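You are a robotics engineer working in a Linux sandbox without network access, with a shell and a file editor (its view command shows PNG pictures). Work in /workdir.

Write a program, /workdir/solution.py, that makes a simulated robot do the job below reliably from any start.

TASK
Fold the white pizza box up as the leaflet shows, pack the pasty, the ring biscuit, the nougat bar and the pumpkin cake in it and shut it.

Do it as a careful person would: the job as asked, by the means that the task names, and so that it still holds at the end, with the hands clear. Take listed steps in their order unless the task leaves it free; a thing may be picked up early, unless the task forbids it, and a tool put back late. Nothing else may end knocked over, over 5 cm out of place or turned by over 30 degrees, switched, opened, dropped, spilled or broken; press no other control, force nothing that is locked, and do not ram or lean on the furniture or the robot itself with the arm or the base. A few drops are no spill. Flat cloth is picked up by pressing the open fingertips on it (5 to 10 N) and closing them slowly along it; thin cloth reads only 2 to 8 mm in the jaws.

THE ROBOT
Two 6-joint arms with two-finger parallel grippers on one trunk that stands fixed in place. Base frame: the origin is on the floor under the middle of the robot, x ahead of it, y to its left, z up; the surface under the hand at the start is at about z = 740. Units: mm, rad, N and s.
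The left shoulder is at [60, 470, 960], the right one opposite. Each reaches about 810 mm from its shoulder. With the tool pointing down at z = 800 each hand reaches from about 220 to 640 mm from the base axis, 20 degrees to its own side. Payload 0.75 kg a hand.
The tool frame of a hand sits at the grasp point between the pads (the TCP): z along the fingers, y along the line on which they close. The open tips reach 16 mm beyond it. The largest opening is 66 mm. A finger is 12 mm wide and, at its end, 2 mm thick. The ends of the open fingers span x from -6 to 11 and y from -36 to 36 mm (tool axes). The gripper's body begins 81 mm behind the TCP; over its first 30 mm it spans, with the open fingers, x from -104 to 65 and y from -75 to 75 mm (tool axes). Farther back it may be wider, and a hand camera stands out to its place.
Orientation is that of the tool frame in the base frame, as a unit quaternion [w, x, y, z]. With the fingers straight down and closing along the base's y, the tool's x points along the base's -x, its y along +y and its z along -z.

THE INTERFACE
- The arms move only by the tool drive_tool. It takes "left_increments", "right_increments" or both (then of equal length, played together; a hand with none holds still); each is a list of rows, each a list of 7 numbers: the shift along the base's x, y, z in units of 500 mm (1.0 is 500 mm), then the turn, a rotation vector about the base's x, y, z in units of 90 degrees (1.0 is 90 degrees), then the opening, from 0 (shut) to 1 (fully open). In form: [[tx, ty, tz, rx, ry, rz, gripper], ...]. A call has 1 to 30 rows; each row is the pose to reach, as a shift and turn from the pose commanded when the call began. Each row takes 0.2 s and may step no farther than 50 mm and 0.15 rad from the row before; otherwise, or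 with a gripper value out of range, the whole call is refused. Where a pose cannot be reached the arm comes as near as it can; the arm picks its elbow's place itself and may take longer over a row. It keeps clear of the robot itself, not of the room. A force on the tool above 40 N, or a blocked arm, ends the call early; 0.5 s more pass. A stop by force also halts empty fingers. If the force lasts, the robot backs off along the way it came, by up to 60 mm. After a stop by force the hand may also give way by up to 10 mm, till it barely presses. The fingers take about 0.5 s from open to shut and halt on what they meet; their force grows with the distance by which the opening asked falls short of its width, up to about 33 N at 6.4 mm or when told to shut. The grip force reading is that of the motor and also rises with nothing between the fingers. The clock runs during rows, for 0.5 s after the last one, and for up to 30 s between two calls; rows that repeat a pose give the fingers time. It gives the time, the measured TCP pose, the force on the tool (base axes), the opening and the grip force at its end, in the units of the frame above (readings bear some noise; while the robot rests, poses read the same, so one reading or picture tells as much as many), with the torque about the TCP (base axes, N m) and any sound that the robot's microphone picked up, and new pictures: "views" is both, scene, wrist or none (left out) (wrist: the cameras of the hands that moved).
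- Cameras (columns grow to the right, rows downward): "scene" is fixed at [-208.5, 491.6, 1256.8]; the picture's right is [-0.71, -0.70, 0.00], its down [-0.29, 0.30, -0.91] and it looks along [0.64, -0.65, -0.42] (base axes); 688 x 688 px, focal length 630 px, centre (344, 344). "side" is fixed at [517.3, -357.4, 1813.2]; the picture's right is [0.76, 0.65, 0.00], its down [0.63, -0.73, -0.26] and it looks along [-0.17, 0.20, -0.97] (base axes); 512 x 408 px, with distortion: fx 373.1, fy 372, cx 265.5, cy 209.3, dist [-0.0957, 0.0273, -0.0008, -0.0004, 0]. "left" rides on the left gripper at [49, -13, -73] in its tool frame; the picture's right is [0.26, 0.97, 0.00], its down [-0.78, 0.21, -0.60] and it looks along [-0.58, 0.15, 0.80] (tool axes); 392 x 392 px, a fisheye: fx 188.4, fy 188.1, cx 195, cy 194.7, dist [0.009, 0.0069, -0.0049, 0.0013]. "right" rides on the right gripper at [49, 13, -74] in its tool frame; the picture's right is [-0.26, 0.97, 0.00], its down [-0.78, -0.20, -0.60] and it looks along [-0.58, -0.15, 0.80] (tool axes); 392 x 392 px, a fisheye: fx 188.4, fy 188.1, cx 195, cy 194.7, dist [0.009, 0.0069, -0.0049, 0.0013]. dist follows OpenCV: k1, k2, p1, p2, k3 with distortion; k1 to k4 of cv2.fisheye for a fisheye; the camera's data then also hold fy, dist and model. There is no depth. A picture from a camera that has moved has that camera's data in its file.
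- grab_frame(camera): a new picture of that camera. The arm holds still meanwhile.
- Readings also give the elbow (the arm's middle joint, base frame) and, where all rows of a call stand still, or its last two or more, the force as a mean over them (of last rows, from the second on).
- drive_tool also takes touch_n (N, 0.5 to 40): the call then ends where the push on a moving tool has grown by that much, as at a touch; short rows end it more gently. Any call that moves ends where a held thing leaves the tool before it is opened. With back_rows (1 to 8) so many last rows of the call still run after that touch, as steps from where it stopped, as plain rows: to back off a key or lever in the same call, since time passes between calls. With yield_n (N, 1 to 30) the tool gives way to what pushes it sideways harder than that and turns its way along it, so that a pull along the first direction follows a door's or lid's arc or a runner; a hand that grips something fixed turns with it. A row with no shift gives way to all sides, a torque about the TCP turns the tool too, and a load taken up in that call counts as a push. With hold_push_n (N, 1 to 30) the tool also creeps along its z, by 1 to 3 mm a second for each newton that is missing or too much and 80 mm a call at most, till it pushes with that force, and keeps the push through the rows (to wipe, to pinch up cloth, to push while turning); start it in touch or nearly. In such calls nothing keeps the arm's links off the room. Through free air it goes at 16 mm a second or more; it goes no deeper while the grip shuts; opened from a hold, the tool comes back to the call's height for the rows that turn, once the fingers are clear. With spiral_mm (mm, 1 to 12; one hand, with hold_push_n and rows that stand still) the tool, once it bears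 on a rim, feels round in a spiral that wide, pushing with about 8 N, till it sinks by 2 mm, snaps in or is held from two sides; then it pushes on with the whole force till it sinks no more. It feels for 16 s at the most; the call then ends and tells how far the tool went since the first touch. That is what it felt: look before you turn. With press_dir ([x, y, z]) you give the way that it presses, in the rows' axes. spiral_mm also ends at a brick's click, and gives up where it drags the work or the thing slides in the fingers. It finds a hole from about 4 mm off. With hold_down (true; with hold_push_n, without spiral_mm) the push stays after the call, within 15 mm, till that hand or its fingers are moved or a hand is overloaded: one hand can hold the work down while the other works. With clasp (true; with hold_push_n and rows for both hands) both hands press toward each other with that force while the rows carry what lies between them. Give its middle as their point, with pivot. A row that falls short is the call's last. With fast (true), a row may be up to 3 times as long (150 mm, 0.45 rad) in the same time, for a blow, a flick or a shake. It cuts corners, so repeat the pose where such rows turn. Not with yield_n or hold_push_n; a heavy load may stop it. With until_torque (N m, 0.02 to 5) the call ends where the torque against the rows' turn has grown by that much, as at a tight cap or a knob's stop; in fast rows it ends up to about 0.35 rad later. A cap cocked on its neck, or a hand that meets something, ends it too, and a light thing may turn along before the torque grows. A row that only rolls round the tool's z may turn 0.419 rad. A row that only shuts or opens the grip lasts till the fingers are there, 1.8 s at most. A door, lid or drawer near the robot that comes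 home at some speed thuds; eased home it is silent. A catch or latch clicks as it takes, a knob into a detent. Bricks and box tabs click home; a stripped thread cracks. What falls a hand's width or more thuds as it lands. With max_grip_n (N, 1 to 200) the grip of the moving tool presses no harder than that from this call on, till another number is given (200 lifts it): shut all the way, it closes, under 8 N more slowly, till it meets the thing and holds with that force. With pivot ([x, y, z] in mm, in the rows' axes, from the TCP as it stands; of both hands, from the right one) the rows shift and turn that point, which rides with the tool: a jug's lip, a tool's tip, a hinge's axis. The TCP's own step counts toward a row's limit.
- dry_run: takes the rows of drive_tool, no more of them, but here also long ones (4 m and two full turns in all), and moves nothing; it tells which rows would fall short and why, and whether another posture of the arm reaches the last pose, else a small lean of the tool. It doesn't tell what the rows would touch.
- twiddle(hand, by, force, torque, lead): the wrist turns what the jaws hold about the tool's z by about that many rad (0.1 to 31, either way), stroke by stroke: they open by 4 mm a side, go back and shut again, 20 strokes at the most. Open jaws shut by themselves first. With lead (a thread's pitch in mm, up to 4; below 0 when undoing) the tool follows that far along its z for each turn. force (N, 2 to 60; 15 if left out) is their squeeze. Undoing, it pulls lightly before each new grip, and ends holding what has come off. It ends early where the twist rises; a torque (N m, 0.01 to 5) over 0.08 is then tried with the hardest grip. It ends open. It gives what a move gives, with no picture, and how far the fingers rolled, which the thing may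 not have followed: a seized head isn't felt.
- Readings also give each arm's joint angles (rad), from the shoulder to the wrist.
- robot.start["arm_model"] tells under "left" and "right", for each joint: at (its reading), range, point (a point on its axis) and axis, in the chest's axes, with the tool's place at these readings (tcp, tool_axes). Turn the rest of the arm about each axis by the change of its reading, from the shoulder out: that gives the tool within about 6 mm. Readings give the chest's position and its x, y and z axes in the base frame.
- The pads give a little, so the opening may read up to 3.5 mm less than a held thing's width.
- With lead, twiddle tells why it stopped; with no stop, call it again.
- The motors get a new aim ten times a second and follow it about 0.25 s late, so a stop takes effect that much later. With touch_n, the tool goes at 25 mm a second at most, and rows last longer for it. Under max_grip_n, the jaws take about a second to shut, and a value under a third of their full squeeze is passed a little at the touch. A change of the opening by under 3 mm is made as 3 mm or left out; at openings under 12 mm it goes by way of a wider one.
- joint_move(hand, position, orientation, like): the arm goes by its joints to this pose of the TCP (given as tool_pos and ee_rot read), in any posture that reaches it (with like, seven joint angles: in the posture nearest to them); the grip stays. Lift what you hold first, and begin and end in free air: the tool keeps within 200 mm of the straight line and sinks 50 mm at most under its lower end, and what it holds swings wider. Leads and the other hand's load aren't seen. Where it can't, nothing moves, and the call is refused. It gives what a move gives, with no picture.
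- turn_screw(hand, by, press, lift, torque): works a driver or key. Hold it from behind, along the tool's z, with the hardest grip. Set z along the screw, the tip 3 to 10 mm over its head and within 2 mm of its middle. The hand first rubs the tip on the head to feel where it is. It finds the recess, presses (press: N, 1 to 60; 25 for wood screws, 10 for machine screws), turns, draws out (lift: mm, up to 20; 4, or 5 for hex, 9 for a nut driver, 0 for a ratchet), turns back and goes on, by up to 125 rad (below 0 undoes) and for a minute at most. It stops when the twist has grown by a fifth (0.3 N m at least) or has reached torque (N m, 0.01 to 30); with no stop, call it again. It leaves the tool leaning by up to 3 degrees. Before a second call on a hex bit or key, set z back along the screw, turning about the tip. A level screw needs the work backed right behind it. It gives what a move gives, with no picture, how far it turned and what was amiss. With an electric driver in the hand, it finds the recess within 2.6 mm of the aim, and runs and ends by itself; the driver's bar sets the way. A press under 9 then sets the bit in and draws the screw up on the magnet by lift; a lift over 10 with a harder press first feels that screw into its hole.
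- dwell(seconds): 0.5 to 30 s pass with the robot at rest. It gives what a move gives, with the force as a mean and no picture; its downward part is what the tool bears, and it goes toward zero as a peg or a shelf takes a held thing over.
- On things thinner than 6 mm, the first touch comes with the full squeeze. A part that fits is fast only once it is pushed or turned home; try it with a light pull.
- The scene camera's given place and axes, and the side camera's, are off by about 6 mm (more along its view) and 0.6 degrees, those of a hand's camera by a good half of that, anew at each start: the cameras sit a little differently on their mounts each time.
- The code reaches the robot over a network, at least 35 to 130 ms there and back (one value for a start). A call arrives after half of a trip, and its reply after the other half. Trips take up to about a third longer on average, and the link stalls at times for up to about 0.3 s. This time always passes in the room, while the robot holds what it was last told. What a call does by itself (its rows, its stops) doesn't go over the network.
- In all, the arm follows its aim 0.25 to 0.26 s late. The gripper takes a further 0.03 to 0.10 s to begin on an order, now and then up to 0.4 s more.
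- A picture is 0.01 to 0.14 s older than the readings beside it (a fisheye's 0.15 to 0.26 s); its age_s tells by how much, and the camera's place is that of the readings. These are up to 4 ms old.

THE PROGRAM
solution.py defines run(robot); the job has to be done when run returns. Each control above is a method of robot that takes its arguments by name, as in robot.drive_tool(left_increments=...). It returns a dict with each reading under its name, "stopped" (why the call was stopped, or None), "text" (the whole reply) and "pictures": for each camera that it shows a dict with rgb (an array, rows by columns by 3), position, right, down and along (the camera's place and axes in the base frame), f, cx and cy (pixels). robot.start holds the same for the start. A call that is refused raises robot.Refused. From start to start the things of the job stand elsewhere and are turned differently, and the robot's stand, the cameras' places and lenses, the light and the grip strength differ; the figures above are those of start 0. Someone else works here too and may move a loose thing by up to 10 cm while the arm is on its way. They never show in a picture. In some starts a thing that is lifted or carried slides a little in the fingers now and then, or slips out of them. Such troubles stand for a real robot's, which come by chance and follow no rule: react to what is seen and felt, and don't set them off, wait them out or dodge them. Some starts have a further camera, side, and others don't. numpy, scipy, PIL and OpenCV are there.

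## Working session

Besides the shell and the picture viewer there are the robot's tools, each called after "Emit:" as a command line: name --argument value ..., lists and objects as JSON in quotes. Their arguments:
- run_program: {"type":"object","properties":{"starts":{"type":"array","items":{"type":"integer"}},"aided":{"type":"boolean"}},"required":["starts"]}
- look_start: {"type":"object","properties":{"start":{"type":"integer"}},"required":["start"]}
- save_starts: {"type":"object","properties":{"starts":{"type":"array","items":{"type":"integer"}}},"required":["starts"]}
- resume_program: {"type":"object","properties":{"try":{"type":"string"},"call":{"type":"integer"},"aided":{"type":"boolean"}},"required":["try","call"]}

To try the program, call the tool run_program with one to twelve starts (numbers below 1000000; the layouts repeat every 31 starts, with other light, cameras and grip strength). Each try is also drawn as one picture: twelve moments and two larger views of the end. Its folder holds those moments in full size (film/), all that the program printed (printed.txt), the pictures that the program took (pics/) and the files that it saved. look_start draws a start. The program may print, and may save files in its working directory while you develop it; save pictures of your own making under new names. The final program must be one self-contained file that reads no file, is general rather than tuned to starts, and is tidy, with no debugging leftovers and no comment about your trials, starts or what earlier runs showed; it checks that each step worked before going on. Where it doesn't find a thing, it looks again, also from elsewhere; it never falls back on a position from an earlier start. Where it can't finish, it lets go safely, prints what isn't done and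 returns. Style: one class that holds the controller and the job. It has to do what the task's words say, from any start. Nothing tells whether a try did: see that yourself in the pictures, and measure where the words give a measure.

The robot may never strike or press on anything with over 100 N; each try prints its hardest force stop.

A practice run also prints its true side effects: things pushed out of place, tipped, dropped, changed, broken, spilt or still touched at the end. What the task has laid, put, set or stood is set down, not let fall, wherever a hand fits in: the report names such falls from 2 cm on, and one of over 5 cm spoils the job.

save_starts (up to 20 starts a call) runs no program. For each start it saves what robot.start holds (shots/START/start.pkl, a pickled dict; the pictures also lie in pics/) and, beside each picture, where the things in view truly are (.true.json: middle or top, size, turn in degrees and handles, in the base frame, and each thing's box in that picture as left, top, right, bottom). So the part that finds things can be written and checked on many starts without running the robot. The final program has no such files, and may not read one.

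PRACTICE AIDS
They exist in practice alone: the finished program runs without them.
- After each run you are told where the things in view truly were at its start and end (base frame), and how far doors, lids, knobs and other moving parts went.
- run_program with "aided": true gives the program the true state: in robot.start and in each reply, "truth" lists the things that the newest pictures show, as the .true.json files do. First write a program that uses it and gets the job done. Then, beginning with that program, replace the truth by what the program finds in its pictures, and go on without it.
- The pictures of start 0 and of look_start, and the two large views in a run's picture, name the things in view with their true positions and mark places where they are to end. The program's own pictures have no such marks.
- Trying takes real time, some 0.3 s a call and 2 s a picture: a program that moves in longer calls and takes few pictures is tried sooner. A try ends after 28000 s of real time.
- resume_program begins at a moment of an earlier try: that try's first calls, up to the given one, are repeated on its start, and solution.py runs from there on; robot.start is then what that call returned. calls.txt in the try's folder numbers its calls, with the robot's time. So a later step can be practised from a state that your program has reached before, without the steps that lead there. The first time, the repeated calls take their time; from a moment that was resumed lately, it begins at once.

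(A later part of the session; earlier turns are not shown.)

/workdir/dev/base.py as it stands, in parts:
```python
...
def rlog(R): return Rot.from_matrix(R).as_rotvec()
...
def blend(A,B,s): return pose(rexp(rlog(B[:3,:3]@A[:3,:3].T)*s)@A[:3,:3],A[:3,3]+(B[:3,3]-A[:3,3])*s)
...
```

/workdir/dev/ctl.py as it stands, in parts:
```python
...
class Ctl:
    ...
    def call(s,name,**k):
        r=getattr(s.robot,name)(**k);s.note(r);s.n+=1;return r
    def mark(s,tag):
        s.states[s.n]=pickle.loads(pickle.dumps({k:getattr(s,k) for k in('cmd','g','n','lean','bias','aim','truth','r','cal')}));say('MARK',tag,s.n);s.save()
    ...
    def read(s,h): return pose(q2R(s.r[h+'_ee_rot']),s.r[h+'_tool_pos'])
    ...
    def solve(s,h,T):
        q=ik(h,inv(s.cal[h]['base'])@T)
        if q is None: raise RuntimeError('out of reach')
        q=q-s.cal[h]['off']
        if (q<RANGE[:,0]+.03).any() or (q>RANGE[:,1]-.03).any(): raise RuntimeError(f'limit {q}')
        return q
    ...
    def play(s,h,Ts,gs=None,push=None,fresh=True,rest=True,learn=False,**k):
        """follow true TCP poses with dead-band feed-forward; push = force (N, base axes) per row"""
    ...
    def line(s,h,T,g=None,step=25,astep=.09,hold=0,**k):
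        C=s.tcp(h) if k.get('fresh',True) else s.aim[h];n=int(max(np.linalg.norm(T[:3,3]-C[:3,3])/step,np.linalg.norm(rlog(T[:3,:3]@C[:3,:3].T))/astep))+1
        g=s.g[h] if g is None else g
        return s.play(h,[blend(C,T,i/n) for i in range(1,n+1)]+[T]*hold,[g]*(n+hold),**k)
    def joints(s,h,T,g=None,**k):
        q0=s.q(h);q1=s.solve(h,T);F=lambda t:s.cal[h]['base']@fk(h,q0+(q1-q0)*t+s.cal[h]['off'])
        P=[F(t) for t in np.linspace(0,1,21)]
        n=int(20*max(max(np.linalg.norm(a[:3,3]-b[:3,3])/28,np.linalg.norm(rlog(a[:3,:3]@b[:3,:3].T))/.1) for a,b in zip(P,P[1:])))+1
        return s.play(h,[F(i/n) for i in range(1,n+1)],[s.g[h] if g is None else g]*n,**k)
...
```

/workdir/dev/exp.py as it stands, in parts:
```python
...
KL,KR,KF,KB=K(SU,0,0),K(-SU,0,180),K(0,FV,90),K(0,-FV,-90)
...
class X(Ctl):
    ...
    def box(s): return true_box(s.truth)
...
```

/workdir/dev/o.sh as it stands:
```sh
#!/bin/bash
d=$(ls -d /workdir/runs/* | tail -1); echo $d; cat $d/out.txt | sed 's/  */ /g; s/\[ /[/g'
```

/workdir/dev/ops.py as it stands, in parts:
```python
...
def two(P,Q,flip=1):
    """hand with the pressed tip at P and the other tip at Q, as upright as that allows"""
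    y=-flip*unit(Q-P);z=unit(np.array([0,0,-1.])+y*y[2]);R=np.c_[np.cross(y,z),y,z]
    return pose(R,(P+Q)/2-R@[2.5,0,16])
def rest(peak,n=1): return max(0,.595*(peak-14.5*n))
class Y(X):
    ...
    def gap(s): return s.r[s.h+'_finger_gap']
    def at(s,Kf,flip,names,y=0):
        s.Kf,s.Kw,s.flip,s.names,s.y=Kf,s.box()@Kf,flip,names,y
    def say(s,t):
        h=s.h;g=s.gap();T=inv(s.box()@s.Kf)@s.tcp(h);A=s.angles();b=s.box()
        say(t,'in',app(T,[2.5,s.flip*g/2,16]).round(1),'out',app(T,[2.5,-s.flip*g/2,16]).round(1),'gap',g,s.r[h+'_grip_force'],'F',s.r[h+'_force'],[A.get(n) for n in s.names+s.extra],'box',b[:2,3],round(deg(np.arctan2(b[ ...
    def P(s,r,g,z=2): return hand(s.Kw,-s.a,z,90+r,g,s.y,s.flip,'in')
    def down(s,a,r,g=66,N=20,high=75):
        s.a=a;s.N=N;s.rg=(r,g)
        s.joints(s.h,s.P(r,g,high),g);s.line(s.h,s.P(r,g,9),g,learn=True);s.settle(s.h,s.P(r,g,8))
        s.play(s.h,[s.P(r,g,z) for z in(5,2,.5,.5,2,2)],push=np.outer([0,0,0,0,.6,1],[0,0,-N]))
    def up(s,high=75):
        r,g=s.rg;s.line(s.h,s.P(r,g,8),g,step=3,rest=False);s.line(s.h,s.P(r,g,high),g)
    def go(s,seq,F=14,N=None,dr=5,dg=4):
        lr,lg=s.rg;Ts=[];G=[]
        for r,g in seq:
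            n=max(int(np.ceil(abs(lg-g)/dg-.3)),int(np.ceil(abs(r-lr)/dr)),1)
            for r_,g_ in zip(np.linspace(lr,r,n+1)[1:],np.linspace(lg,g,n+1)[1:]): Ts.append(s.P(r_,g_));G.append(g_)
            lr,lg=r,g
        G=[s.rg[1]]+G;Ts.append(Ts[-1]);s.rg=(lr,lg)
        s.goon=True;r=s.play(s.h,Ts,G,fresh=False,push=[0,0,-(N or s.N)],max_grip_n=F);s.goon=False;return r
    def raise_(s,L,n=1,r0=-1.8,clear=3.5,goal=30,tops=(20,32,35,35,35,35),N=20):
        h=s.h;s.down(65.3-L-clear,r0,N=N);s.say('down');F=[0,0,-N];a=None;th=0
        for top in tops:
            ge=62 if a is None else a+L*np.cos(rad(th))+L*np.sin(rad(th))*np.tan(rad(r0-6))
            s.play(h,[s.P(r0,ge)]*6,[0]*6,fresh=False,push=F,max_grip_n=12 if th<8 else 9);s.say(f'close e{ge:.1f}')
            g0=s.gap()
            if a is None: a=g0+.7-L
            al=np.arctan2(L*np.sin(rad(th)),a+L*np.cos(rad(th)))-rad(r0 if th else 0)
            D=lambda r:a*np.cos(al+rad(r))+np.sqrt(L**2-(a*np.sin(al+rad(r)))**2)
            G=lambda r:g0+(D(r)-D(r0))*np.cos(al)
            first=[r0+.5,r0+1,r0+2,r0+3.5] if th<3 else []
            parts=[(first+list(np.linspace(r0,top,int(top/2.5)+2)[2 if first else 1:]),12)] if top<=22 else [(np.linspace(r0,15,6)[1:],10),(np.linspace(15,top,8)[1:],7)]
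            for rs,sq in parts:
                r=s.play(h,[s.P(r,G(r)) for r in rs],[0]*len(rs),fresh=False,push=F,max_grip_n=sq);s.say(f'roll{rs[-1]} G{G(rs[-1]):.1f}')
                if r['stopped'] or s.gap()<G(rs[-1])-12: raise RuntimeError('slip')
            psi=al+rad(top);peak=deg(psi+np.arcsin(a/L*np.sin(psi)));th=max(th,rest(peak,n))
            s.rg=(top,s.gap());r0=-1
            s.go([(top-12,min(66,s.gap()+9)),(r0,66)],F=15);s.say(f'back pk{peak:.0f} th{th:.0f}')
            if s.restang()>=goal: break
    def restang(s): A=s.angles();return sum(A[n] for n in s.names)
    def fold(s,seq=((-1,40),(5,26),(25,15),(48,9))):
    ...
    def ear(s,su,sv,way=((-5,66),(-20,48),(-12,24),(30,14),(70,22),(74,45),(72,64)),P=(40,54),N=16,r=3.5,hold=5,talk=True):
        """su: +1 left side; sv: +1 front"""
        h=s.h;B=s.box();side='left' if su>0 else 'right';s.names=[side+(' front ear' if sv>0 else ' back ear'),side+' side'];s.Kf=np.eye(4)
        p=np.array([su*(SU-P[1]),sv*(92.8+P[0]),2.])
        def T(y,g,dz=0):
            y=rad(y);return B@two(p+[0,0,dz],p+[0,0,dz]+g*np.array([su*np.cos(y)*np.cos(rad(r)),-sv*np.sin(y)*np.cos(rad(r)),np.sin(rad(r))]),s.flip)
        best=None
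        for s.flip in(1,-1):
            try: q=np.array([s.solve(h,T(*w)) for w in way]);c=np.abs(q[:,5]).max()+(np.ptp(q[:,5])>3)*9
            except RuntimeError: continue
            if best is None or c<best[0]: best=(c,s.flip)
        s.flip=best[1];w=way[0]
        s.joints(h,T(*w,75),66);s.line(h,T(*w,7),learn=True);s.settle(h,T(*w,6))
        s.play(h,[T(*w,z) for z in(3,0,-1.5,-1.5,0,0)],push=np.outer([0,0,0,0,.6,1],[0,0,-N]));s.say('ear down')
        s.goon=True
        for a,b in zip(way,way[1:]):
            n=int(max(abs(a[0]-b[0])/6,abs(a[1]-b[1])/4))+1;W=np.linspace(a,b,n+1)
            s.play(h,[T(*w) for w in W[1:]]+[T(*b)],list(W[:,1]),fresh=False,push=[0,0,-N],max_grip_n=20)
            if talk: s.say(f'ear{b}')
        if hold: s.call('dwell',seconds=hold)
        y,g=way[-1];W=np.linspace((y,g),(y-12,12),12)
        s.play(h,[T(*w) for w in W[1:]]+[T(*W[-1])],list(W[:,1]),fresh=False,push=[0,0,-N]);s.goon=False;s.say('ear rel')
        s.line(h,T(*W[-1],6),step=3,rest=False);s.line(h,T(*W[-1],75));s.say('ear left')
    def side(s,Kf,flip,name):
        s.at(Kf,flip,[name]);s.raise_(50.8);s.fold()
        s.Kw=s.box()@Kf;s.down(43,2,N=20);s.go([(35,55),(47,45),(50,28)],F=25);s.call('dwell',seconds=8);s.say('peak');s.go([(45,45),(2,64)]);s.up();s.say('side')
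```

Emit:
resume_program --try "021_start1" --call 23 --aided true

```text
start 1: the program ran to its end; ended at 100 s after 21 calls; force stops 0; side effects: bake box is still touched; picture: runs/023_start1/film.png
truly, at the start (base frame, mm): white pizza box middle [369.0, -197.0, 741.0], turned 172.0 degrees; pasty middle [497.0, 80.0, 754.0], turned -160.0 degrees; white pizza box inside top [369.0, -199.0, 742.0], turned 172.0 degrees; ring biscuit middle [487.0, 157.0, 753.0], turned -164.0 degrees; nougat bar middle [452.0, 218.0, 753.0], turned -167.0 degrees; pumpkin cake middle [446.0, 276.0, 754.0], turned -162.0 degrees; white pizza box front wall middle [385.0, -77.0, 741.0], turned to -0.0 degrees (shut 90.0, open 0.0); white pizza box wall top middle [389.0, -49.0, 741.0], turned to -0.0 degrees (shut 90.0, open 0.0); white pizza box right front ear middle [270.0, -61.0, 741.0], turned to -0.0 degrees (shut 90.0, open 0.0); white pizza box inner wall middle [393.0, -22.0, 741.0], turned to 0.0 degrees (shut 90.0, open 0.0); baking sheet middle [470.0, 175.0, 744.0], turned -164.0 degrees; white pizza box right side middle [253.0, -181.0, 741.0], turned to 0.0 degrees (shut 90.0, open 0.0); white pizza box left front ear middle [501.0, -92.0, 741.0], turned to -0.0 degrees (shut 90.0, open 0.0); white pizza box left side middle [484.0, -213.0, 741.0], turned to 0.0 degrees (shut 90.0, open 0.0); white pizza box back wall middle [352.0, -317.0, 741.0], turned to -0.0 degrees (shut 90.0, open 0.0); white pizza box right back ear middle [237.0, -301.0, 741.0], turned to 0.0 degrees (shut 90.0, open 0.0)
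truly, at the end (base frame, mm): white pizza box middle [393.0, -217.0, 741.0], turned 177.0 degrees; pasty middle [497.0, 80.0, 754.0], turned -160.0 degrees; white pizza box inside top [393.0, -218.0, 742.0], turned 177.0 degrees; ring biscuit middle [487.0, 157.0, 753.0], turned -164.0 degrees; nougat bar middle [452.0, 218.0, 753.0], turned -167.0 degrees; pumpkin cake middle [446.0, 276.0, 754.0], turned -162.0 degrees; white pizza box right side middle [276.0, -211.0, 742.0], turned to 0.6 degrees (shut 90.0, open 0.0); white pizza box right front ear middle [283.0, -89.0, 742.0], turned to 0.2 degrees (shut 90.0, open 0.0); white pizza box right back ear middle [271.0, -331.0, 742.0], turned to 0.0 degrees (shut 90.0, open 0.0); white pizza box front wall middle [399.0, -96.0, 741.0], turned to 0.0 degrees (shut 90.0, open 0.0); white pizza box back wall middle [387.0, -338.0, 741.0], turned to 0.0 degrees (shut 90.0, open 0.0); white pizza box wall top middle [401.0, -68.0, 741.0], turned to -0.0 degrees (shut 90.0, open 0.0); white pizza box left side middle [487.0, -222.0, 766.0], turned to 82.4 degrees (shut 90.0, open 0.0); white pizza box inner wall middle [402.0, -40.0, 741.0], turned to -0.0 degrees (shut 90.0, open 0.0); white pizza box left front ear middle [495.0, -100.0, 766.0], turned to -3.4 degrees (shut 90.0, open 0.0); white pizza box left back ear middle [483.0, -342.0, 766.0], turned to -3.3 degrees (shut 90.0, open 0.0)
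truly, parts that move: white pizza box front wall turns from 90 (shut) to 0 (open) degrees: -0 at the start, -0 to 0.2 on the way, 0 at the end; white pizza box wall top turns from 90 (shut) to 0 (open) degrees: -0 at the start, -0 to -0 on the way, -0 at the end; white pizza box right front ear turns from 90 (shut) to 0 (open) degrees: -0 at the start, -0 to 0.2 on the way, 0.2 at the end; white pizza box inner wall turns from 90 (shut) to 0 (open) degrees: 0 at the start, 0 to 0 on the way, -0 at the end; white pizza box right side turns from 90 (shut) to 0 (open) degrees: 0 at the start, 0 to 0.6 on the way, 0.6 at the end; white pizza box left front ear turns from 90 (shut) to 0 (open) degrees: -0 at the start, -14.3 to -0 on the way, -3.4 at the end; white pizza box left side turns from 90 (shut) to 0 (open) degrees: 0 at the start, 0 to 142 on the way, 82.4 at the end; white pizza box back wall turns from 90 (shut) to 0 (open) degrees: -0 at the start, -0.4 to 0.1 on the way, 0 at the end
```

```bash
cd /workdir; dev/o.sh
```

```text
/workdir/runs/023_start1
peak in [-45.2 -0.4 2.2] out [-28.6 -0.2 22.1] gap 25.9 0.1 F [4.4, 3.4, 21.1] [141.7] box [361. -201.] -7.2
side in [-43.2 1.7 76.9] out [20.5 1.6 79.4] gap 63.7 0.1 F [2.8, 2.1, -0.3] [82.6] box [361. -201.] -7.4
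carried in [73.4 3.2 81.5] out [113.1 3.9 81.8] gap 39.7 0.0 F [1.9, 1.3, -0.7] [] box [408.0, -216.0, 741.0] 176.0 0
MARK moved 37
down in [-11.5 -0.6 2.7] out [54.4 -0.2 0.6] gap 65.9 1.0 F [2.6, 3.5, 11.9] [0.0] box [408. -216.] -4.2
close e62.0 in [-11.1 -0. 2.7] out [50.2 0.5 0.6] gap 61.4 10.4 F [1.1, 2.8, 18.5] [-0.0] box [407. -216.] -4.2
roll20.0 G60.6 in [-8.5 -0. 2.9] out [11.3 -0.4 10.2] gap 21.1 0.1 F [3.6, 1.5, 9.1] [0.6] box [393. -217.] -3.0
Traceback (most recent call last):
 File "/workdir/dev/ctl.py", line 110, in run
 try: f(robot)
 ~^^^^^^^
 File "solution.py", line 8, in run
 c.side(KR,-1,'right side');c.mark('sides')
 ~~~~~~^^^^^^^^^^^^^^^^^^^^
 File "/workdir/dev/ops.py", line 81, in side
 s.at(Kf,flip,[name]);s.raise_(50.8);s.fold()
 ~~~~~~~~^^^^^^
 File "/workdir/dev/ops.py", line 44, in raise_
 if r['stopped'] or s.gap()<G(rs[-1])-12: raise RuntimeError('slip')
 ^^^^^^^^^^^^^^^^^^^^^^^^^^
RuntimeError: slip
```

```bash
cd /workdir; cat > solution.py <<'E'
import sys; sys.path.insert(0,'/workdir/dev')
from ops import *
@main
def run(robot):
    c=Y(robot,CAL1,('023_start1',37));h='right';N=20;F=[0,0,-N]
    for r0,sq in((-1.8,12),(-2.6,12),(-1,12),(-1.8,18),(-1.8,8),(-2.6,18),(-1,18),(-3.4,12),(-.2,12)):
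        c.at(KR,-1,['right side']);c.down(11,r0,high=20);o=[]
        def note():
            g=c.gap();T=inv(c.Kw)@c.tcp(h);o.append(f"{app(T,[2.5,-g/2,16])[2]:.1f}/{app(T,[2.5,g/2,16])[2]:.1f} g{g} f{c.r['right_grip_force']} A{c.restang()}")
        note();c.play(h,[c.P(r0,62)]*6,[54]*6,fresh=False,push=F,max_grip_n=sq);note();g=c.gap()
        for rs in([r0+.5,r0+1],[r0+1.5,r0+2],[r0+3,r0+4],[r0+6,r0+8]):
            c.play(h,[c.P(r,g) for r in rs],[54]*2,fresh=False,push=F);note()
        say(r0,sq,' | '.join(o));c.rg=(r0+8,g);c.go([(0,66)]);c.up(20)
E
```

```text
(no output)
```

Emit:
resume_program --try "023_start1" --call 37 --aided true

```text
start 1: the program ran to its end; ended at 214 s after 102 calls; force stops 0; side effects: none; picture: runs/024_start1/film.png
truly, at the start (base frame, mm): white pizza box middle [369.0, -197.0, 741.0], turned 172.0 degrees; pasty middle [497.0, 80.0, 754.0], turned -160.0 degrees; white pizza box inside top [369.0, -199.0, 742.0], turned 172.0 degrees; ring biscuit middle [487.0, 157.0, 753.0], turned -164.0 degrees; nougat bar middle [452.0, 218.0, 753.0], turned -167.0 degrees; pumpkin cake middle [446.0, 276.0, 754.0], turned -162.0 degrees; white pizza box front wall middle [385.0, -77.0, 741.0], turned to -0.0 degrees (shut 90.0, open 0.0); white pizza box wall top middle [389.0, -49.0, 741.0], turned to -0.0 degrees (shut 90.0, open 0.0); white pizza box right front ear middle [270.0, -61.0, 741.0], turned to -0.0 degrees (shut 90.0, open 0.0); white pizza box inner wall middle [393.0, -22.0, 741.0], turned to 0.0 degrees (shut 90.0, open 0.0); baking sheet middle [470.0, 175.0, 744.0], turned -164.0 degrees; white pizza box right side middle [253.0, -181.0, 741.0], turned to 0.0 degrees (shut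 90.0, open 0.0); white pizza box left front ear middle [501.0, -92.0, 741.0], turned to -0.0 degrees (shut 90.0, open 0.0); white pizza box left side middle [484.0, -213.0, 741.0], turned to 0.0 degrees (shut 90.0, open 0.0); white pizza box back wall middle [352.0, -317.0, 741.0], turned to -0.0 degrees (shut 90.0, open 0.0); white pizza box right back ear middle [237.0, -301.0, 741.0], turned to 0.0 degrees (shut 90.0, open 0.0)
truly, at the end (base frame, mm): white pizza box middle [405.0, -218.0, 741.0], turned 177.0 degrees; pasty middle [497.0, 80.0, 754.0], turned -160.0 degrees; white pizza box inside top [405.0, -220.0, 743.0], turned 177.0 degrees; ring biscuit middle [487.0, 157.0, 753.0], turned -164.0 degrees; nougat bar middle [452.0, 218.0, 753.0], turned -167.0 degrees; pumpkin cake middle [446.0, 276.0, 754.0], turned -162.0 degrees; white pizza box right side middle [289.0, -211.0, 741.0], turned to 0.4 degrees (shut 90.0, open 0.0); white pizza box right front ear middle [297.0, -89.0, 742.0], turned to 0.2 degrees (shut 90.0, open 0.0); white pizza box right back ear middle [282.0, -331.0, 741.0], turned to 0.0 degrees (shut 90.0, open 0.0); white pizza box front wall middle [413.0, -97.0, 741.0], turned to 0.1 degrees (shut 90.0, open 0.0); white pizza box back wall middle [398.0, -339.0, 741.0], turned to -0.0 degrees (shut 90.0, open 0.0); white pizza box wall top middle [414.0, -69.0, 741.0], turned to -0.0 degrees (shut 90.0, open 0.0); white pizza box left side middle [500.0, -224.0, 766.0], turned to 82.3 degrees (shut 90.0, open 0.0); white pizza box inner wall middle [416.0, -42.0, 741.0], turned to -0.0 degrees (shut 90.0, open 0.0); white pizza box left front ear middle [509.0, -102.0, 766.0], turned to -3.4 degrees (shut 90.0, open 0.0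); white pizza box left back ear middle [494.0, -344.0, 766.0], turned to -3.3 degrees (shut 90.0, open 0.0)
truly, parts that move: white pizza box front wall turns from 90 (shut) to 0 (open) degrees: -0 at the start, -0 to 0.2 on the way, 0.1 at the end; white pizza box wall top turns from 90 (shut) to 0 (open) degrees: -0 at the start, -0 to -0 on the way, -0 at the end; white pizza box right front ear turns from 90 (shut) to 0 (open) degrees: -0 at the start, -0 to 0.2 on the way, 0.2 at the end; white pizza box inner wall turns from 90 (shut) to 0 (open) degrees: 0 at the start, 0 to 0 on the way, -0 at the end; white pizza box right side turns from 90 (shut) to 0 (open) degrees: 0 at the start, 0 to 10.9 on the way, 0.4 at the end; white pizza box left front ear turns from 90 (shut) to 0 (open) degrees: -0 at the start, -14.3 to -0 on the way, -3.4 at the end; white pizza box left side turns from 90 (shut) to 0 (open) degrees: 0 at the start, 0 to 142 on the way, 82.3 at the end; white pizza box back wall turns from 90 (shut) to 0 (open) degrees: -0 at the start, -0.4 to 0.1 on the way, -0 at the end
```

```bash
cd /workdir; dev/o.sh
```

```text
/workdir/runs/024_start1
-1.8 12 2.7/0.2 g65.9 f0.6 A0.0 | 2.6/0.5 g61.4 f10.8 A0.3 | 2.7/1.3 g61.4 f9.4 A1.2 | 2.5/2.4 g61.4 f10.1 A2.7 | 2.6/4.5 g61.1 f10.3 A4.9 | 2.5/8.8 g61.1 f10.4 A10.1
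-2.6 12 3.3/0.2 g65.9 f0.1 A0.0 | 2.5/0.1 g55.0 f0.0 A0.0 | 2.5/1.3 g55.0 f0.0 A1.1 | 2.5/2.1 g55.0 f0.0 A2.1 | 2.6/4.2 g55.0 f0.1 A3.9 | 2.8/8.1 g54.1 f0.0 A0.9
-1 12 2.6/1.2 g65.9 f0.6 A0.9 | 2.7/1.7 g61.1 f10.0 A1.3 | 2.8/2.5 g61.1 f10.5 A2.2 | 2.5/3.5 g61.1 f9.9 A3.6 | 3.1/5.9 g61.1 f9.3 A5.7 | 2.6/9.7 g60.8 f10.2 A10.9
-1.8 18 2.7/0.6 g65.9 f0.0 A0.0 | 2.6/0.8 g59.2 f13.2 A0.3 | 2.7/1.6 g59.2 f13.6 A1.2 | 2.6/2.9 g58.9 f13.3 A2.7 | 2.8/5.1 g58.9 f12.8 A5.0 | 2.7/9.0 g58.9 f12.5 A9.8
-1.8 8 2.5/0.3 g65.9 f0.7 A0.0 | 2.5/0.5 g60.5 f5.2 A0.3 | 2.8/1.6 g60.5 f5.0 A1.3 | 2.5/2.4 g60.5 f5.0 A2.5 | 2.5/4.3 g60.5 f5.1 A4.6 | 2.7/9.1 g60.2 f7.7 A10.0
-2.6 18 3.4/0.3 g65.0 f0.1 A0.0 | 2.3/0.1 g54.1 f1.5 A0.1 | 2.6/1.6 g54.1 f1.2 A1.4 | 2.6/2.4 g54.1 f1.4 A2.4 | 2.7/4.5 g54.1 f1.3 A4.7 | 2.4/7.9 g53.8 f0.8 A9.0
-1 18 2.7/1.3 g65.9 f0.2 A0.0 | 2.4/1.2 g60.2 f16.1 A0.3 | 2.7/2.5 g60.2 f16.2 A1.3 | 2.7/3.5 g60.2 f16.0 A2.6 | 2.7/5.7 g59.8 f16.3 A5.1 | 2.7/9.3 g53.8 f0.1 A0.4
-3.4 12 4.4/0.4 g65.3 f0.2 A0.4 | 2.6/0.1 g54.4 f3.9 A0.4 | 2.6/0.9 g52.5 f0.0 A1.0 | 2.6/1.8 g52.8 f0.0 A1.0 | 2.4/3.3 g52.5 f0.1 A1.0 | 2.6/7.4 g52.5 f0.1 A1.0
-0.2 12 2.8/2.4 g65.9 f0.1 A1.0 | 2.7/2.5 g60.8 f10.3 A1.1 | 2.7/3.1 g60.8 f10.9 A1.1 | 2.9/4.0 g54.4 f1.0 A0.4 | 2.6/5.9 g54.7 f0.6 A0.4 | 2.9/9.9 g54.4 f0.1 A0.4
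```

```bash
cd /workdir; python3 - <<'E'
s=open('dev/ops.py').read()
a=s.index("    def raise_(");b=s.index("    def restang")
s=s[:a]+'''    def raise_(s,L,n=1,r0=-1.9,clear=3.5,goal=30,tops=(20,32,35,35,35,35,35,35),N=20):
        h=s.h;F=[0,0,-N];th=0;k=0;fails=0;a=None
        while s.restang()<goal:
            top=tops[k]
            if a is None:
                s.Kw=s.box()@s.Kf;th=s.restang() if k else 0
                s.down(65.3-L*np.cos(rad(th))-clear-(0 if k==0 else 1),r0,N=N,high=75 if not fails else 25);s.say('down');a=s.a;fresh=True
            ge=a+L*np.cos(rad(th))+L*np.sin(rad(th))*np.tan(rad(r0-6))
            s.play(h,[s.P(r0,ge)]*6,[ge-(7 if k==0 else 12)]*6,fresh=False,push=F,max_grip_n=10);s.say(f'close e{ge:.1f}')
            g0=s.gap()
            if k==0: a=g0+.7-L
            al=np.arctan2(L*np.sin(rad(th)),a+L*np.cos(rad(th)))-rad(r0 if th else 0)
            D=lambda r:a*np.cos(al+rad(r))+np.sqrt(L**2-(a*np.sin(al+rad(r)))**2)
            G=lambda r:g0+(D(r)-D(r0))*np.cos(al)
            if k==0: parts=[(list(r0+np.cumsum([.4,.4,.5,.5,.7,.9,1.1,1.3]))+list(np.linspace(r0+5.8,top,10)[1:]),10)]
            else: parts=[(np.linspace(r0,15,6)[1:],10),(np.linspace(15,top,8)[1:],7)]
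            ok=True
            for rs,sq in parts:
                r=s.play(h,[s.P(r,G(r)) for r in rs],[G(rs[-1])-(6 if k==0 else 10)]*len(rs),fresh=False,push=F,max_grip_n=sq);s.rg=(rs[-1],s.gap())
                if r['stopped'] or s.r[h+'_grip_force']<2.5: ok=False;break
            s.say(f'roll{rs[-1]} G{G(rs[-1]):.1f}')
            s.go([(max(rs[-1]-12,0),min(66,s.gap()+9)),(-1,66)],F=15)
            if not ok:
                fails+=1;say('SLIP');s.up(25);a=None
                if fails>4: raise RuntimeError('slip')
                continue
            psi=al+rad(top);peak=deg(psi+np.arcsin(a/L*np.sin(psi)));th=max(th,rest(peak,n));k+=1;r0=-1;s.say(f'back pk{peak:.0f} th{th:.0f}')
'''+s[b:]
open('dev/ops.py','w').write(s)
E
cat > solution.py <<'E'
import sys; sys.path.insert(0,'/workdir/dev')
from ops import *
@main
def run(robot):
    c=Y(robot,CAL1,('023_start1',37))
    c.side(KR,-1,'right side');c.mark('sides')
    c.ear(1,1);c.mark('ear1');c.pic('side')
E
```

```text
(no output)
```

Emit:
resume_program --try "023_start1" --call 37 --aided true

```text
start 1: the program ran to its end; ended at 195 s after 47 calls; force stops 0; side effects: bake box right back ear is still touched; bake box left front ear is still touched; picture: runs/025_start1/film.png
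truly, at the start (base frame, mm): white pizza box middle [369.0, -197.0, 741.0], turned 172.0 degrees; pasty middle [497.0, 80.0, 754.0], turned -160.0 degrees; white pizza box inside top [369.0, -199.0, 742.0], turned 172.0 degrees; ring biscuit middle [487.0, 157.0, 753.0], turned -164.0 degrees; nougat bar middle [452.0, 218.0, 753.0], turned -167.0 degrees; pumpkin cake middle [446.0, 276.0, 754.0], turned -162.0 degrees; white pizza box front wall middle [385.0, -77.0, 741.0], turned to -0.0 degrees (shut 90.0, open 0.0); white pizza box wall top middle [389.0, -49.0, 741.0], turned to -0.0 degrees (shut 90.0, open 0.0); white pizza box right front ear middle [270.0, -61.0, 741.0], turned to -0.0 degrees (shut 90.0, open 0.0); white pizza box inner wall middle [393.0, -22.0, 741.0], turned to 0.0 degrees (shut 90.0, open 0.0); baking sheet middle [470.0, 175.0, 744.0], turned -164.0 degrees; white pizza box right side middle [253.0, -181.0, 741.0], turned to 0.0 degrees (shut 90.0, open 0.0); white pizza box left front ear middle [501.0, -92.0, 741.0], turned to -0.0 degrees (shut 90.0, open 0.0); white pizza box left side middle [484.0, -213.0, 741.0], turned to 0.0 degrees (shut 90.0, open 0.0); white pizza box back wall middle [352.0, -317.0, 741.0], turned to -0.0 degrees (shut 90.0, open 0.0); white pizza box right back ear middle [237.0, -301.0, 741.0], turned to 0.0 degrees (shut 90.0, open 0.0)
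truly, at the end (base frame, mm): white pizza box middle [321.0, -148.0, 777.0], turned 149.0 degrees; pasty middle [497.0, 80.0, 754.0], turned -160.0 degrees; white pizza box inside top [320.0, -149.0, 778.0], turned 149.0 degrees; ring biscuit middle [487.0, 157.0, 753.0], turned -164.0 degrees; nougat bar middle [452.0, 218.0, 753.0], turned -167.0 degrees; pumpkin cake middle [446.0, 276.0, 754.0], turned -162.0 degrees; white pizza box left front ear middle [455.0, -92.0, 842.0], turned to -7.8 degrees (shut 90.0, open 0.0); white pizza box front wall middle [378.0, -43.0, 794.0], turned to 0.0 degrees (shut 90.0, open 0.0); white pizza box wall top middle [391.0, -18.0, 798.0], turned to 0.7 degrees (shut 90.0, open 0.0); white pizza box inner wall middle [404.0, 6.0, 802.0], turned to -0.0 degrees (shut 90.0, open 0.0); white pizza box left side middle [394.0, -195.0, 826.0], turned to 78.7 degrees (shut 90.0, open 0.0); white pizza box right front ear middle [293.0, 5.0, 794.0], turned to -0.9 degrees (shut 90.0, open 0.0); white pizza box right side middle [235.0, -102.0, 778.0], turned to 84.6 degrees (shut 90.0, open 0.0); box leaflet middle [626.0, -268.0, 873.0], turned -93.0 degrees; white pizza box left back ear middle [338.0, -301.0, 809.0], turned to -3.3 degrees (shut 90.0, open 0.0); white pizza box back wall middle [263.0, -253.0, 761.0], turned to -0.4 degrees (shut 90.0, open 0.0)
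truly, parts that move: white pizza box front wall turns from 90 (shut) to 0 (open) degrees: -0 at the start, -0.8 to 0.4 on the way, 0 at the end; white pizza box wall top turns from 90 (shut) to 0 (open) degrees: -0 at the start, -0 to 1 on the way, 0.7 at the end; white pizza box right front ear turns from 90 (shut) to 0 (open) degrees: -0 at the start, -3.7 to 0.2 on the way, -0.9 at the end; white pizza box inner wall turns from 90 (shut) to 0 (open) degrees: 0 at the start, 0 to 0 on the way, -0 at the end; white pizza box right side turns from 90 (shut) to 0 (open) degrees: 0 at the start, 0 to 137.6 on the way, 84.6 at the end; white pizza box left front ear turns from 90 (shut) to 0 (open) degrees: -0 at the start, -7.9 to 25 on the way, -7.8 at the end; white pizza box left side turns from 90 (shut) to 0 (open) degrees: 0 at the start, 0 to 97 on the way, 78.7 at the end; white pizza box back wall turns from 90 (shut) to 0 (open) degrees: -0 at the start, -0.4 to 0.2 on the way, -0.4 at the end
```

```bash
cd /workdir; dev/o.sh
```

```text
/workdir/runs/025_start1
down in [-10.6 -0.5 2.8] out [55.2 0.2 0.6] gap 65.9 0.9 F [6.5, 7.7, 12.5] [0.0] box [407. -217.] -3.9
close e61.8 in [-10.9 0. 2.7] out [49.6 0.7 0.7] gap 60.5 7.3 F [-3.4, -1.2, 26.2] [0.2] box [406. -217.] -3.9
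roll20.0 G59.8 in [-10.2 0.2 2.6] out [45.1 0.5 22.7] gap 58.9 8.1 F [-4.6, -3.3, 24.2] [27.0] box [407. -217.] -3.9
back pk24 th6 in [-9.8 -0. 2.7] out [56. 0.4 1.4] gap 65.9 0.5 F [2.5, 4.3, 16.3] [7.5] box [407. -217.] -3.9
close e60.3 in [-10.4 -0.3 2.6] out [49.4 0.3 1.7] gap 59.8 8.0 F [-7.4, -3.6, 25.0] [8.0] box [406. -217.] -3.9
roll32.0 G57.3 in [-10.6 0.3 3. ] out [36.7 0.5 33. ] gap 56.0 5.9 F [-3.6, -2.7, 23.6] [48.2] box [406. -217.] -3.9
back pk45 th18 in [-10.1 0.1 2.7] out [55.2 -0. 1.6] gap 65.3 0.0 F [2.4, 3.9, 16.9] [20.8] box [406. -217.] -3.9
close e56.8 in [-9.2 0.2 2.7] out [45.8 0.5 1.7] gap 55.0 8.5 F [-6.1, -1.3, 26.8] [20.7] box [406. -217.] -3.9
roll35.0 G51.1 in [-9.5 0.6 2.8] out [30.6 0.6 31. ] gap 49.0 6.1 F [-4.3, -4.0, 23.5] [65.1] box [406. -217.] -3.9
back pk60 th27 in [-9.3 0. 2.5] out [56. -0.4 1.7] gap 65.3 0.0 F [-1.9, 1.4, 20.5] [30.0] box [406. -217.] -3.9
over in [-10.2 -0.3 2.7] out [-5.1 -0.3 8.5] gap 7.7 0.1 F [-3.9, -2.8, 23.4] [132.7] box [405. -217.] -3.7
rel in [-9. -0.1 2.7] out [52.4 -0.3 3.1] gap 61.4 0.1 F [-0.9, 2.7, 20.2] [69.9] box [406. -217.] -3.7
left in [-14.8 -2.4 75.8] out [47.2 -3.1 75.9] gap 62.1 0.1 F [0.6, -0.8, -1.6] [69.9] box [406. -217.] -3.7
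peak in [-40.2 0.7 2.4] out [-23.4 0.4 23.1] gap 26.6 0.1 F [-4.9, -2.6, 22.9] [137.6] box [404. -218.] -3.7
side in [-45.7 -2.5 76.2] out [18. -2.7 78.1] gap 63.7 0.1 F [0.2, 1.7, -1.1] [81.5] box [405. -218.] -3.5
MARK sides 68
ear down in [72.6 131.2 2.2] out [137.8 129.1 5.9] gap 65.3 0.2 F [6.9, 5.6, 10.4] [-2.9, 65.6] box [384. -225.] 3.1
ear(-20, 48) in [73.4 131.4 2. ] out [119.2 141.7 4.6] gap 47.0 0.0 F [6.5, 6.2, 13.6] [-1.8, 66.6] box [384. -225.] 3.1
ear(-12, 24) in [72.7 131.3 2.3] out [96.5 133.8 3.8] gap 24.0 0.0 F [3.0, 3.3, 11.8] [9.9, 84.4] box [384. -225.] 3.1
ear(30, 14) in [62.1 136.1 2.4] out [79.7 130.4 3.6] gap 18.6 17.3 F [-3.4, -2.1, 16.8] [25.0, 95.5] box [354. -205.] -13.3
ear(70, 22) in [64.4 138.1 2.4] out [88.4 120. 4.3] gap 30.1 16.4 F [1.9, 2.9, 17.0] [17.2, 97.0] box [317. -164.] -33.8
ear(74, 45) in [63.7 138.4 2.3] out [97.3 107.9 4.6] gap 45.4 1.4 F [6.0, 9.3, 12.3] [10.1, 92.3] box [315. -162.] -35.0
ear(72, 64) in [63.5 138.8 2.1] out [112.1 96.9 5.6] gap 64.3 2.4 F [6.1, 9.3, 11.4] [10.1, 82.7] box [315. -163.] -35.0
ear rel in [65.8 138.5 2.3] out [85.1 128.3 3.9] gap 21.8 14.7 F [-4.2, -6.4, 21.5] [18.6, 96.3] box [315. -167.] -34.8
STOP stopped in row 4 (right hand): the held thing left the tool; the comma
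ear left in [81.1 122.9 91.3] out [89.7 117.4 91.8] gap 10.2 0.7 F [-1.5, -1.7, -2.2] [-7.9, 78.7] box [321. -148.] -31.0
MARK ear1 83
```

```bash
cd /workdir; python3 - <<'E'
s=open('dev/ops.py').read()
s=s.replace("y=rad(y);return B@two(p+[0,0,dz],p+[0,0,dz]+g*","y=rad(y);o=[su*slant*max(dz-6,0),0,dz];return B@two(p+o,p+o+g*").replace("def T(y,g,dz=0):","def T(y,g,dz=0,slant=0):")
s=s.replace("s.joints(h,T(*w,75),66);s.line(h,T(*w,7),learn=True)","s.travel(T(*w,62,.25),66);s.line(h,T(*w,7,.25),learn=True,step=15)")
s=s.replace("s.joints(s.h,s.P(r,g,high),g);","s.travel(s.P(r,g,high),g);")
s+='''    def travel(s,T,g,h=None,over=835):
        h=h or s.h;C=s.tcp(h)
        if np.linalg.norm((T-C)[:2,3])<60 and np.linalg.norm(rlog(T[:3,:3]@C[:3,:3].T))<.6: return s.line(h,T,g)
        A,Z=C.copy(),T.copy();A[2,3]=max(A[2,3],over);Z[2,3]=max(Z[2,3],over)
        q0,q1=s.solve(h,A),s.solve(h,Z);n=int(max(np.linalg.norm((A-Z)[:3,3])/35,np.abs(q1-q0).max()/.12))+1;Ts=[blend(C,A,.5),A]
        for t in np.linspace(0,1,n+1)[1:]:
            F=s.cal[h]['base']@fk(h,q0+(q1-q0)*t+s.cal[h]['off']);F[2,3]=A[2,3]+(Z-A)[2,3]*t;Ts.append(F)
        Ts+=[blend(Z,T,.5),T];s.play(h,Ts,[s.g[h]]*2+[g]*(len(Ts)-2))
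'''
open('dev/ops.py','w').write(s)
E
cat > solution.py <<'E'
import sys; sys.path.insert(0,'/workdir/dev')
from ops import *
@main
def run(robot):
    c=Y(robot,CAL1,('025_start1',68))
    c.ear(1,1);c.mark('ear1');c.pic('side')
E
```

```text
(no output)
```

Emit:
resume_program --try "025_start1" --call 68 --aided true

```text
start 1: the program ran to its end; ended at 188 s after 14 calls; force stops 0; side effects: none; picture: runs/026_start1/film.png
truly, at the start (base frame, mm): white pizza box middle [369.0, -197.0, 741.0], turned 172.0 degrees; pasty middle [497.0, 80.0, 754.0], turned -160.0 degrees; white pizza box inside top [369.0, -199.0, 742.0], turned 172.0 degrees; ring biscuit middle [487.0, 157.0, 753.0], turned -164.0 degrees; nougat bar middle [452.0, 218.0, 753.0], turned -167.0 degrees; pumpkin cake middle [446.0, 276.0, 754.0], turned -162.0 degrees; white pizza box front wall middle [385.0, -77.0, 741.0], turned to -0.0 degrees (shut 90.0, open 0.0); white pizza box wall top middle [389.0, -49.0, 741.0], turned to -0.0 degrees (shut 90.0, open 0.0); white pizza box right front ear middle [270.0, -61.0, 741.0], turned to -0.0 degrees (shut 90.0, open 0.0); white pizza box inner wall middle [393.0, -22.0, 741.0], turned to 0.0 degrees (shut 90.0, open 0.0); baking sheet middle [470.0, 175.0, 744.0], turned -164.0 degrees; white pizza box right side middle [253.0, -181.0, 741.0], turned to 0.0 degrees (shut 90.0, open 0.0); white pizza box left front ear middle [501.0, -92.0, 741.0], turned to -0.0 degrees (shut 90.0, open 0.0); white pizza box left side middle [484.0, -213.0, 741.0], turned to 0.0 degrees (shut 90.0, open 0.0); white pizza box back wall middle [352.0, -317.0, 741.0], turned to -0.0 degrees (shut 90.0, open 0.0); white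 pizza box right back ear middle [237.0, -301.0, 741.0], turned to 0.0 degrees (shut 90.0, open 0.0)
truly, at the end (base frame, mm): white pizza box middle [404.0, -222.0, 741.0], turned 176.0 degrees; pasty middle [497.0, 80.0, 754.0], turned -160.0 degrees; white pizza box inside top [403.0, -223.0, 743.0], turned 176.0 degrees; ring biscuit middle [487.0, 157.0, 753.0], turned -164.0 degrees; nougat bar middle [452.0, 218.0, 753.0], turned -167.0 degrees; pumpkin cake middle [446.0, 276.0, 754.0], turned -162.0 degrees; white pizza box left front ear middle [480.0, -132.0, 774.0], turned to 87.1 degrees (shut 90.0, open 0.0); white pizza box front wall middle [411.0, -101.0, 741.0], turned to -0.0 degrees (shut 90.0, open 0.0); white pizza box wall top middle [413.0, -73.0, 741.0], turned to 0.3 degrees (shut 90.0, open 0.0); white pizza box inner wall middle [415.0, -45.0, 741.0], turned to -0.0 degrees (shut 90.0, open 0.0); white pizza box right front ear middle [316.0, -94.0, 766.0], turned to -0.9 degrees (shut 90.0, open 0.0); white pizza box left side middle [502.0, -228.0, 766.0], turned to 72.8 degrees (shut 90.0, open 0.0); white pizza box right side middle [309.0, -215.0, 766.0], turned to 81.4 degrees (shut 90.0, open 0.0); box leaflet middle [626.0, -268.0, 873.0], turned -93.0 degrees; white pizza box left back ear middle [496.0, -348.0, 765.0], turned to -3.3 degrees (shut 90.0, open 0.0); white pizza box back wall middle [396.0, -342.0, 741.0], turned to -0.0 degrees (shut 90.0, open 0.0)
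truly, parts that move: white pizza box front wall turns from 90 (shut) to 0 (open) degrees: -0 at the start, -0 to 0.2 on the way, -0 at the end; white pizza box wall top turns from 90 (shut) to 0 (open) degrees: -0 at the start, -0 to 0.3 on the way, 0.3 at the end; white pizza box right front ear turns from 90 (shut) to 0 (open) degrees: -0 at the start, -3.7 to 0.2 on the way, -0.9 at the end; white pizza box inner wall turns from 90 (shut) to 0 (open) degrees: 0 at the start, 0 to 0 on the way, -0 at the end; white pizza box right side turns from 90 (shut) to 0 (open) degrees: 0 at the start, 0 to 137.6 on the way, 81.4 at the end; white pizza box left front ear turns from 90 (shut) to 0 (open) degrees: -0 at the start, -3.4 to 148.8 on the way, 87.1 at the end; white pizza box left side turns from 90 (shut) to 0 (open) degrees: 0 at the start, 0 to 91.8 on the way, 72.8 at the end; white pizza box back wall turns from 90 (shut) to 0 (open) degrees: -0 at the start, -0.3 to -0 on the way, -0 at the end
```

```bash
cd /workdir; dev/o.sh
```

```text
/workdir/runs/026_start1
ear down in [39.5 132. 2.2] out [104.5 137.2 6.1] gap 65.3 0.1 F [5.4, 5.0, 10.0] [-3.2, 82.4] box [403. -219.] -3.0
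ear(-20, 48) in [39.6 133.4 2.2] out [84. 148.7 5. ] gap 47.0 0.0 F [8.9, 6.5, 12.7] [12.9, 83.0] box [403. -220.] -3.0
ear(-12, 24) in [38.3 132.2 2.3] out [61.4 137.3 3.8] gap 23.7 0.1 F [7.7, 6.2, 13.4] [40.1, 91.5] box [403. -219.] -3.5
ear(30, 14) in [37.1 132.6 2.1] out [49.5 125.9 3. ] gap 14.1 1.1 F [-4.0, -3.3, 21.8] [74.4, 91.8] box [402. -220.] -3.7
ear(70, 22) in [35.3 134.1 2.2] out [43.3 113.2 3.6] gap 22.4 0.0 F [0.0, 2.9, 18.1] [91.8, 90.2] box [402. -220.] -3.7
ear(74, 45) in [35.3 133.3 2.1] out [48.3 90.9 5. ] gap 44.5 0.1 F [0.0, 1.7, 15.0] [128.3, 87.8] box [402. -219.] -3.7
ear(72, 64) in [35.7 134. 2.1] out [55.7 73.7 6.1] gap 63.7 0.0 F [2.1, 6.0, 13.7] [148.5, 77.5] box [402. -219.] -3.7
ear rel in [36.3 133.6 2.1] out [42. 123.6 2.8] gap 11.5 0.1 F [-6.0, -5.7, 21.5] [87.1, 72.8] box [403. -222.] -3.7
ear left in [36.4 137.1 80.2] out [42.6 126.6 80.9] gap 12.2 0.1 F [-2.1, -1.3, -1.2] [87.1, 72.8] box [404. -222.] -3.9
MARK ear1 81
```

```bash
cd /workdir
python3 - <<'E'
s=open('/workdir/dev/ops.py').read()
s=s.replace("""        if hold: s.call('dwell',seconds=hold)
        y,g=way[-1];W=np.linspace((y,g),(y-12,12),12)
""","""        for _ in range(hold): s.call('dwell',seconds=1);talk and s.say('hold')
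        y,g=way[-1];W=np.linspace((y,g),(y-12,12),12)
        if talk:
            for i in range(1,12,2): s.play(h,[T(*w) for w in W[i:i+2]],list(W[i:i+2,1]),fresh=False,push=[0,0,-N]);s.say('back')
            W=W[-2:]
""")
open('/workdir/dev/ops.py','w').write(s)
E
cat > solution.py <<'E'
import sys; sys.path.insert(0,'/workdir/dev')
from ops import *
@main
def run(robot):
    c=Y(robot,CAL1,('026_start1',81))
    c.ear(-1,1,hold=3);c.mark('ear2');c.ear(1,-1,hold=0,talk=False);c.ear(-1,-1,hold=0,talk=False);c.mark('ears');c.pic('side');c.pic('scene')
E
```

```text
(no output)
```

Emit:
resume_program --try "026_start1" --call 81 --aided true

```text
start 1: the program ran to its end; ended at 289 s after 55 calls; force stops 0; side effects: none; picture: runs/027_start1/film.png
truly, at the start (base frame, mm): white pizza box middle [369.0, -197.0, 741.0], turned 172.0 degrees; pasty middle [497.0, 80.0, 754.0], turned -160.0 degrees; white pizza box inside top [369.0, -199.0, 742.0], turned 172.0 degrees; ring biscuit middle [487.0, 157.0, 753.0], turned -164.0 degrees; nougat bar middle [452.0, 218.0, 753.0], turned -167.0 degrees; pumpkin cake middle [446.0, 276.0, 754.0], turned -162.0 degrees; white pizza box front wall middle [385.0, -77.0, 741.0], turned to -0.0 degrees (shut 90.0, open 0.0); white pizza box wall top middle [389.0, -49.0, 741.0], turned to -0.0 degrees (shut 90.0, open 0.0); white pizza box right front ear middle [270.0, -61.0, 741.0], turned to -0.0 degrees (shut 90.0, open 0.0); white pizza box inner wall middle [393.0, -22.0, 741.0], turned to 0.0 degrees (shut 90.0, open 0.0); baking sheet middle [470.0, 175.0, 744.0], turned -164.0 degrees; white pizza box right side middle [253.0, -181.0, 741.0], turned to 0.0 degrees (shut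 90.0, open 0.0); white pizza box left front ear middle [501.0, -92.0, 741.0], turned to -0.0 degrees (shut 90.0, open 0.0); white pizza box left side middle [484.0, -213.0, 741.0], turned to 0.0 degrees (shut 90.0, open 0.0); white pizza box back wall middle [352.0, -317.0, 741.0], turned to -0.0 degrees (shut 90.0, open 0.0); white pizza box right back ear middle [237.0, -301.0, 741.0], turned to 0.0 degrees (shut 90.0, open 0.0)
truly, at the end (base frame, mm): white pizza box middle [393.0, -222.0, 741.0], turned 176.0 degrees; pasty middle [497.0, 80.0, 754.0], turned -160.0 degrees; white pizza box inside top [393.0, -223.0, 743.0], turned 176.0 degrees; ring biscuit middle [487.0, 157.0, 753.0], turned -164.0 degrees; nougat bar middle [452.0, 218.0, 753.0], turned -167.0 degrees; pumpkin cake middle [446.0, 276.0, 754.0], turned -162.0 degrees; white pizza box right back ear middle [312.0, -316.0, 773.0], turned to 75.1 degrees (shut 90.0, open 0.0); white pizza box back wall middle [384.0, -342.0, 741.0], turned to 0.0 degrees (shut 90.0, open 0.0); white pizza box left back ear middle [460.0, -325.0, 774.0], turned to 79.8 degrees (shut 90.0, open 0.0); white pizza box lid middle [375.0, -458.0, 741.0], turned to 0.0 degrees (shut 90.0, open 0.0); white pizza box right side middle [294.0, -214.0, 765.0], turned to 71.8 degrees (shut 90.0, open 0.0); white pizza box right lid wing middle [268.0, -454.0, 741.0], turned to 0.1 degrees (shut 90.0, open 0.0); white pizza box left side middle [493.0, -229.0, 765.0], turned to 69.0 degrees (shut 90.0, open 0.0); white pizza box left lid wing middle [482.0, -470.0, 741.0], turned to 0.1 degrees (shut 90.0, open 0.0); white pizza box right front ear middle [329.0, -122.0, 774.0], turned to 86.7 degrees (shut 90.0, open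 0.0); white pizza box lid flap middle [367.0, -570.0, 741.0], turned to 0.0 degrees (shut 90.0, open 0.0)
truly, parts that move: white pizza box front wall turns from 90 (shut) to 0 (open) degrees: -0 at the start, -0 to 0.1 on the way, 0 at the end; white pizza box wall top turns from 90 (shut) to 0 (open) degrees: -0 at the start, -0 to 0.3 on the way, 0.3 at the end; white pizza box right front ear turns from 90 (shut) to 0 (open) degrees: -0 at the start, -0.9 to 150.1 on the way, 86.7 at the end; white pizza box inner wall turns from 90 (shut) to 0 (open) degrees: 0 at the start, 0 to 0 on the way, -0 at the end; white pizza box right side turns from 90 (shut) to 0 (open) degrees: 0 at the start, 0 to 91.8 on the way, 71.8 at the end; white pizza box left front ear turns from 90 (shut) to 0 (open) degrees: -0 at the start, -3.4 to 148.8 on the way, 86.8 at the end; white pizza box left side turns from 90 (shut) to 0 (open) degrees: 0 at the start, 0 to 91.8 on the way, 69 at the end; white pizza box back wall turns from 90 (shut) to 0 (open) degrees: -0 at the start, -0 to -0 on the way, 0 at the end
```

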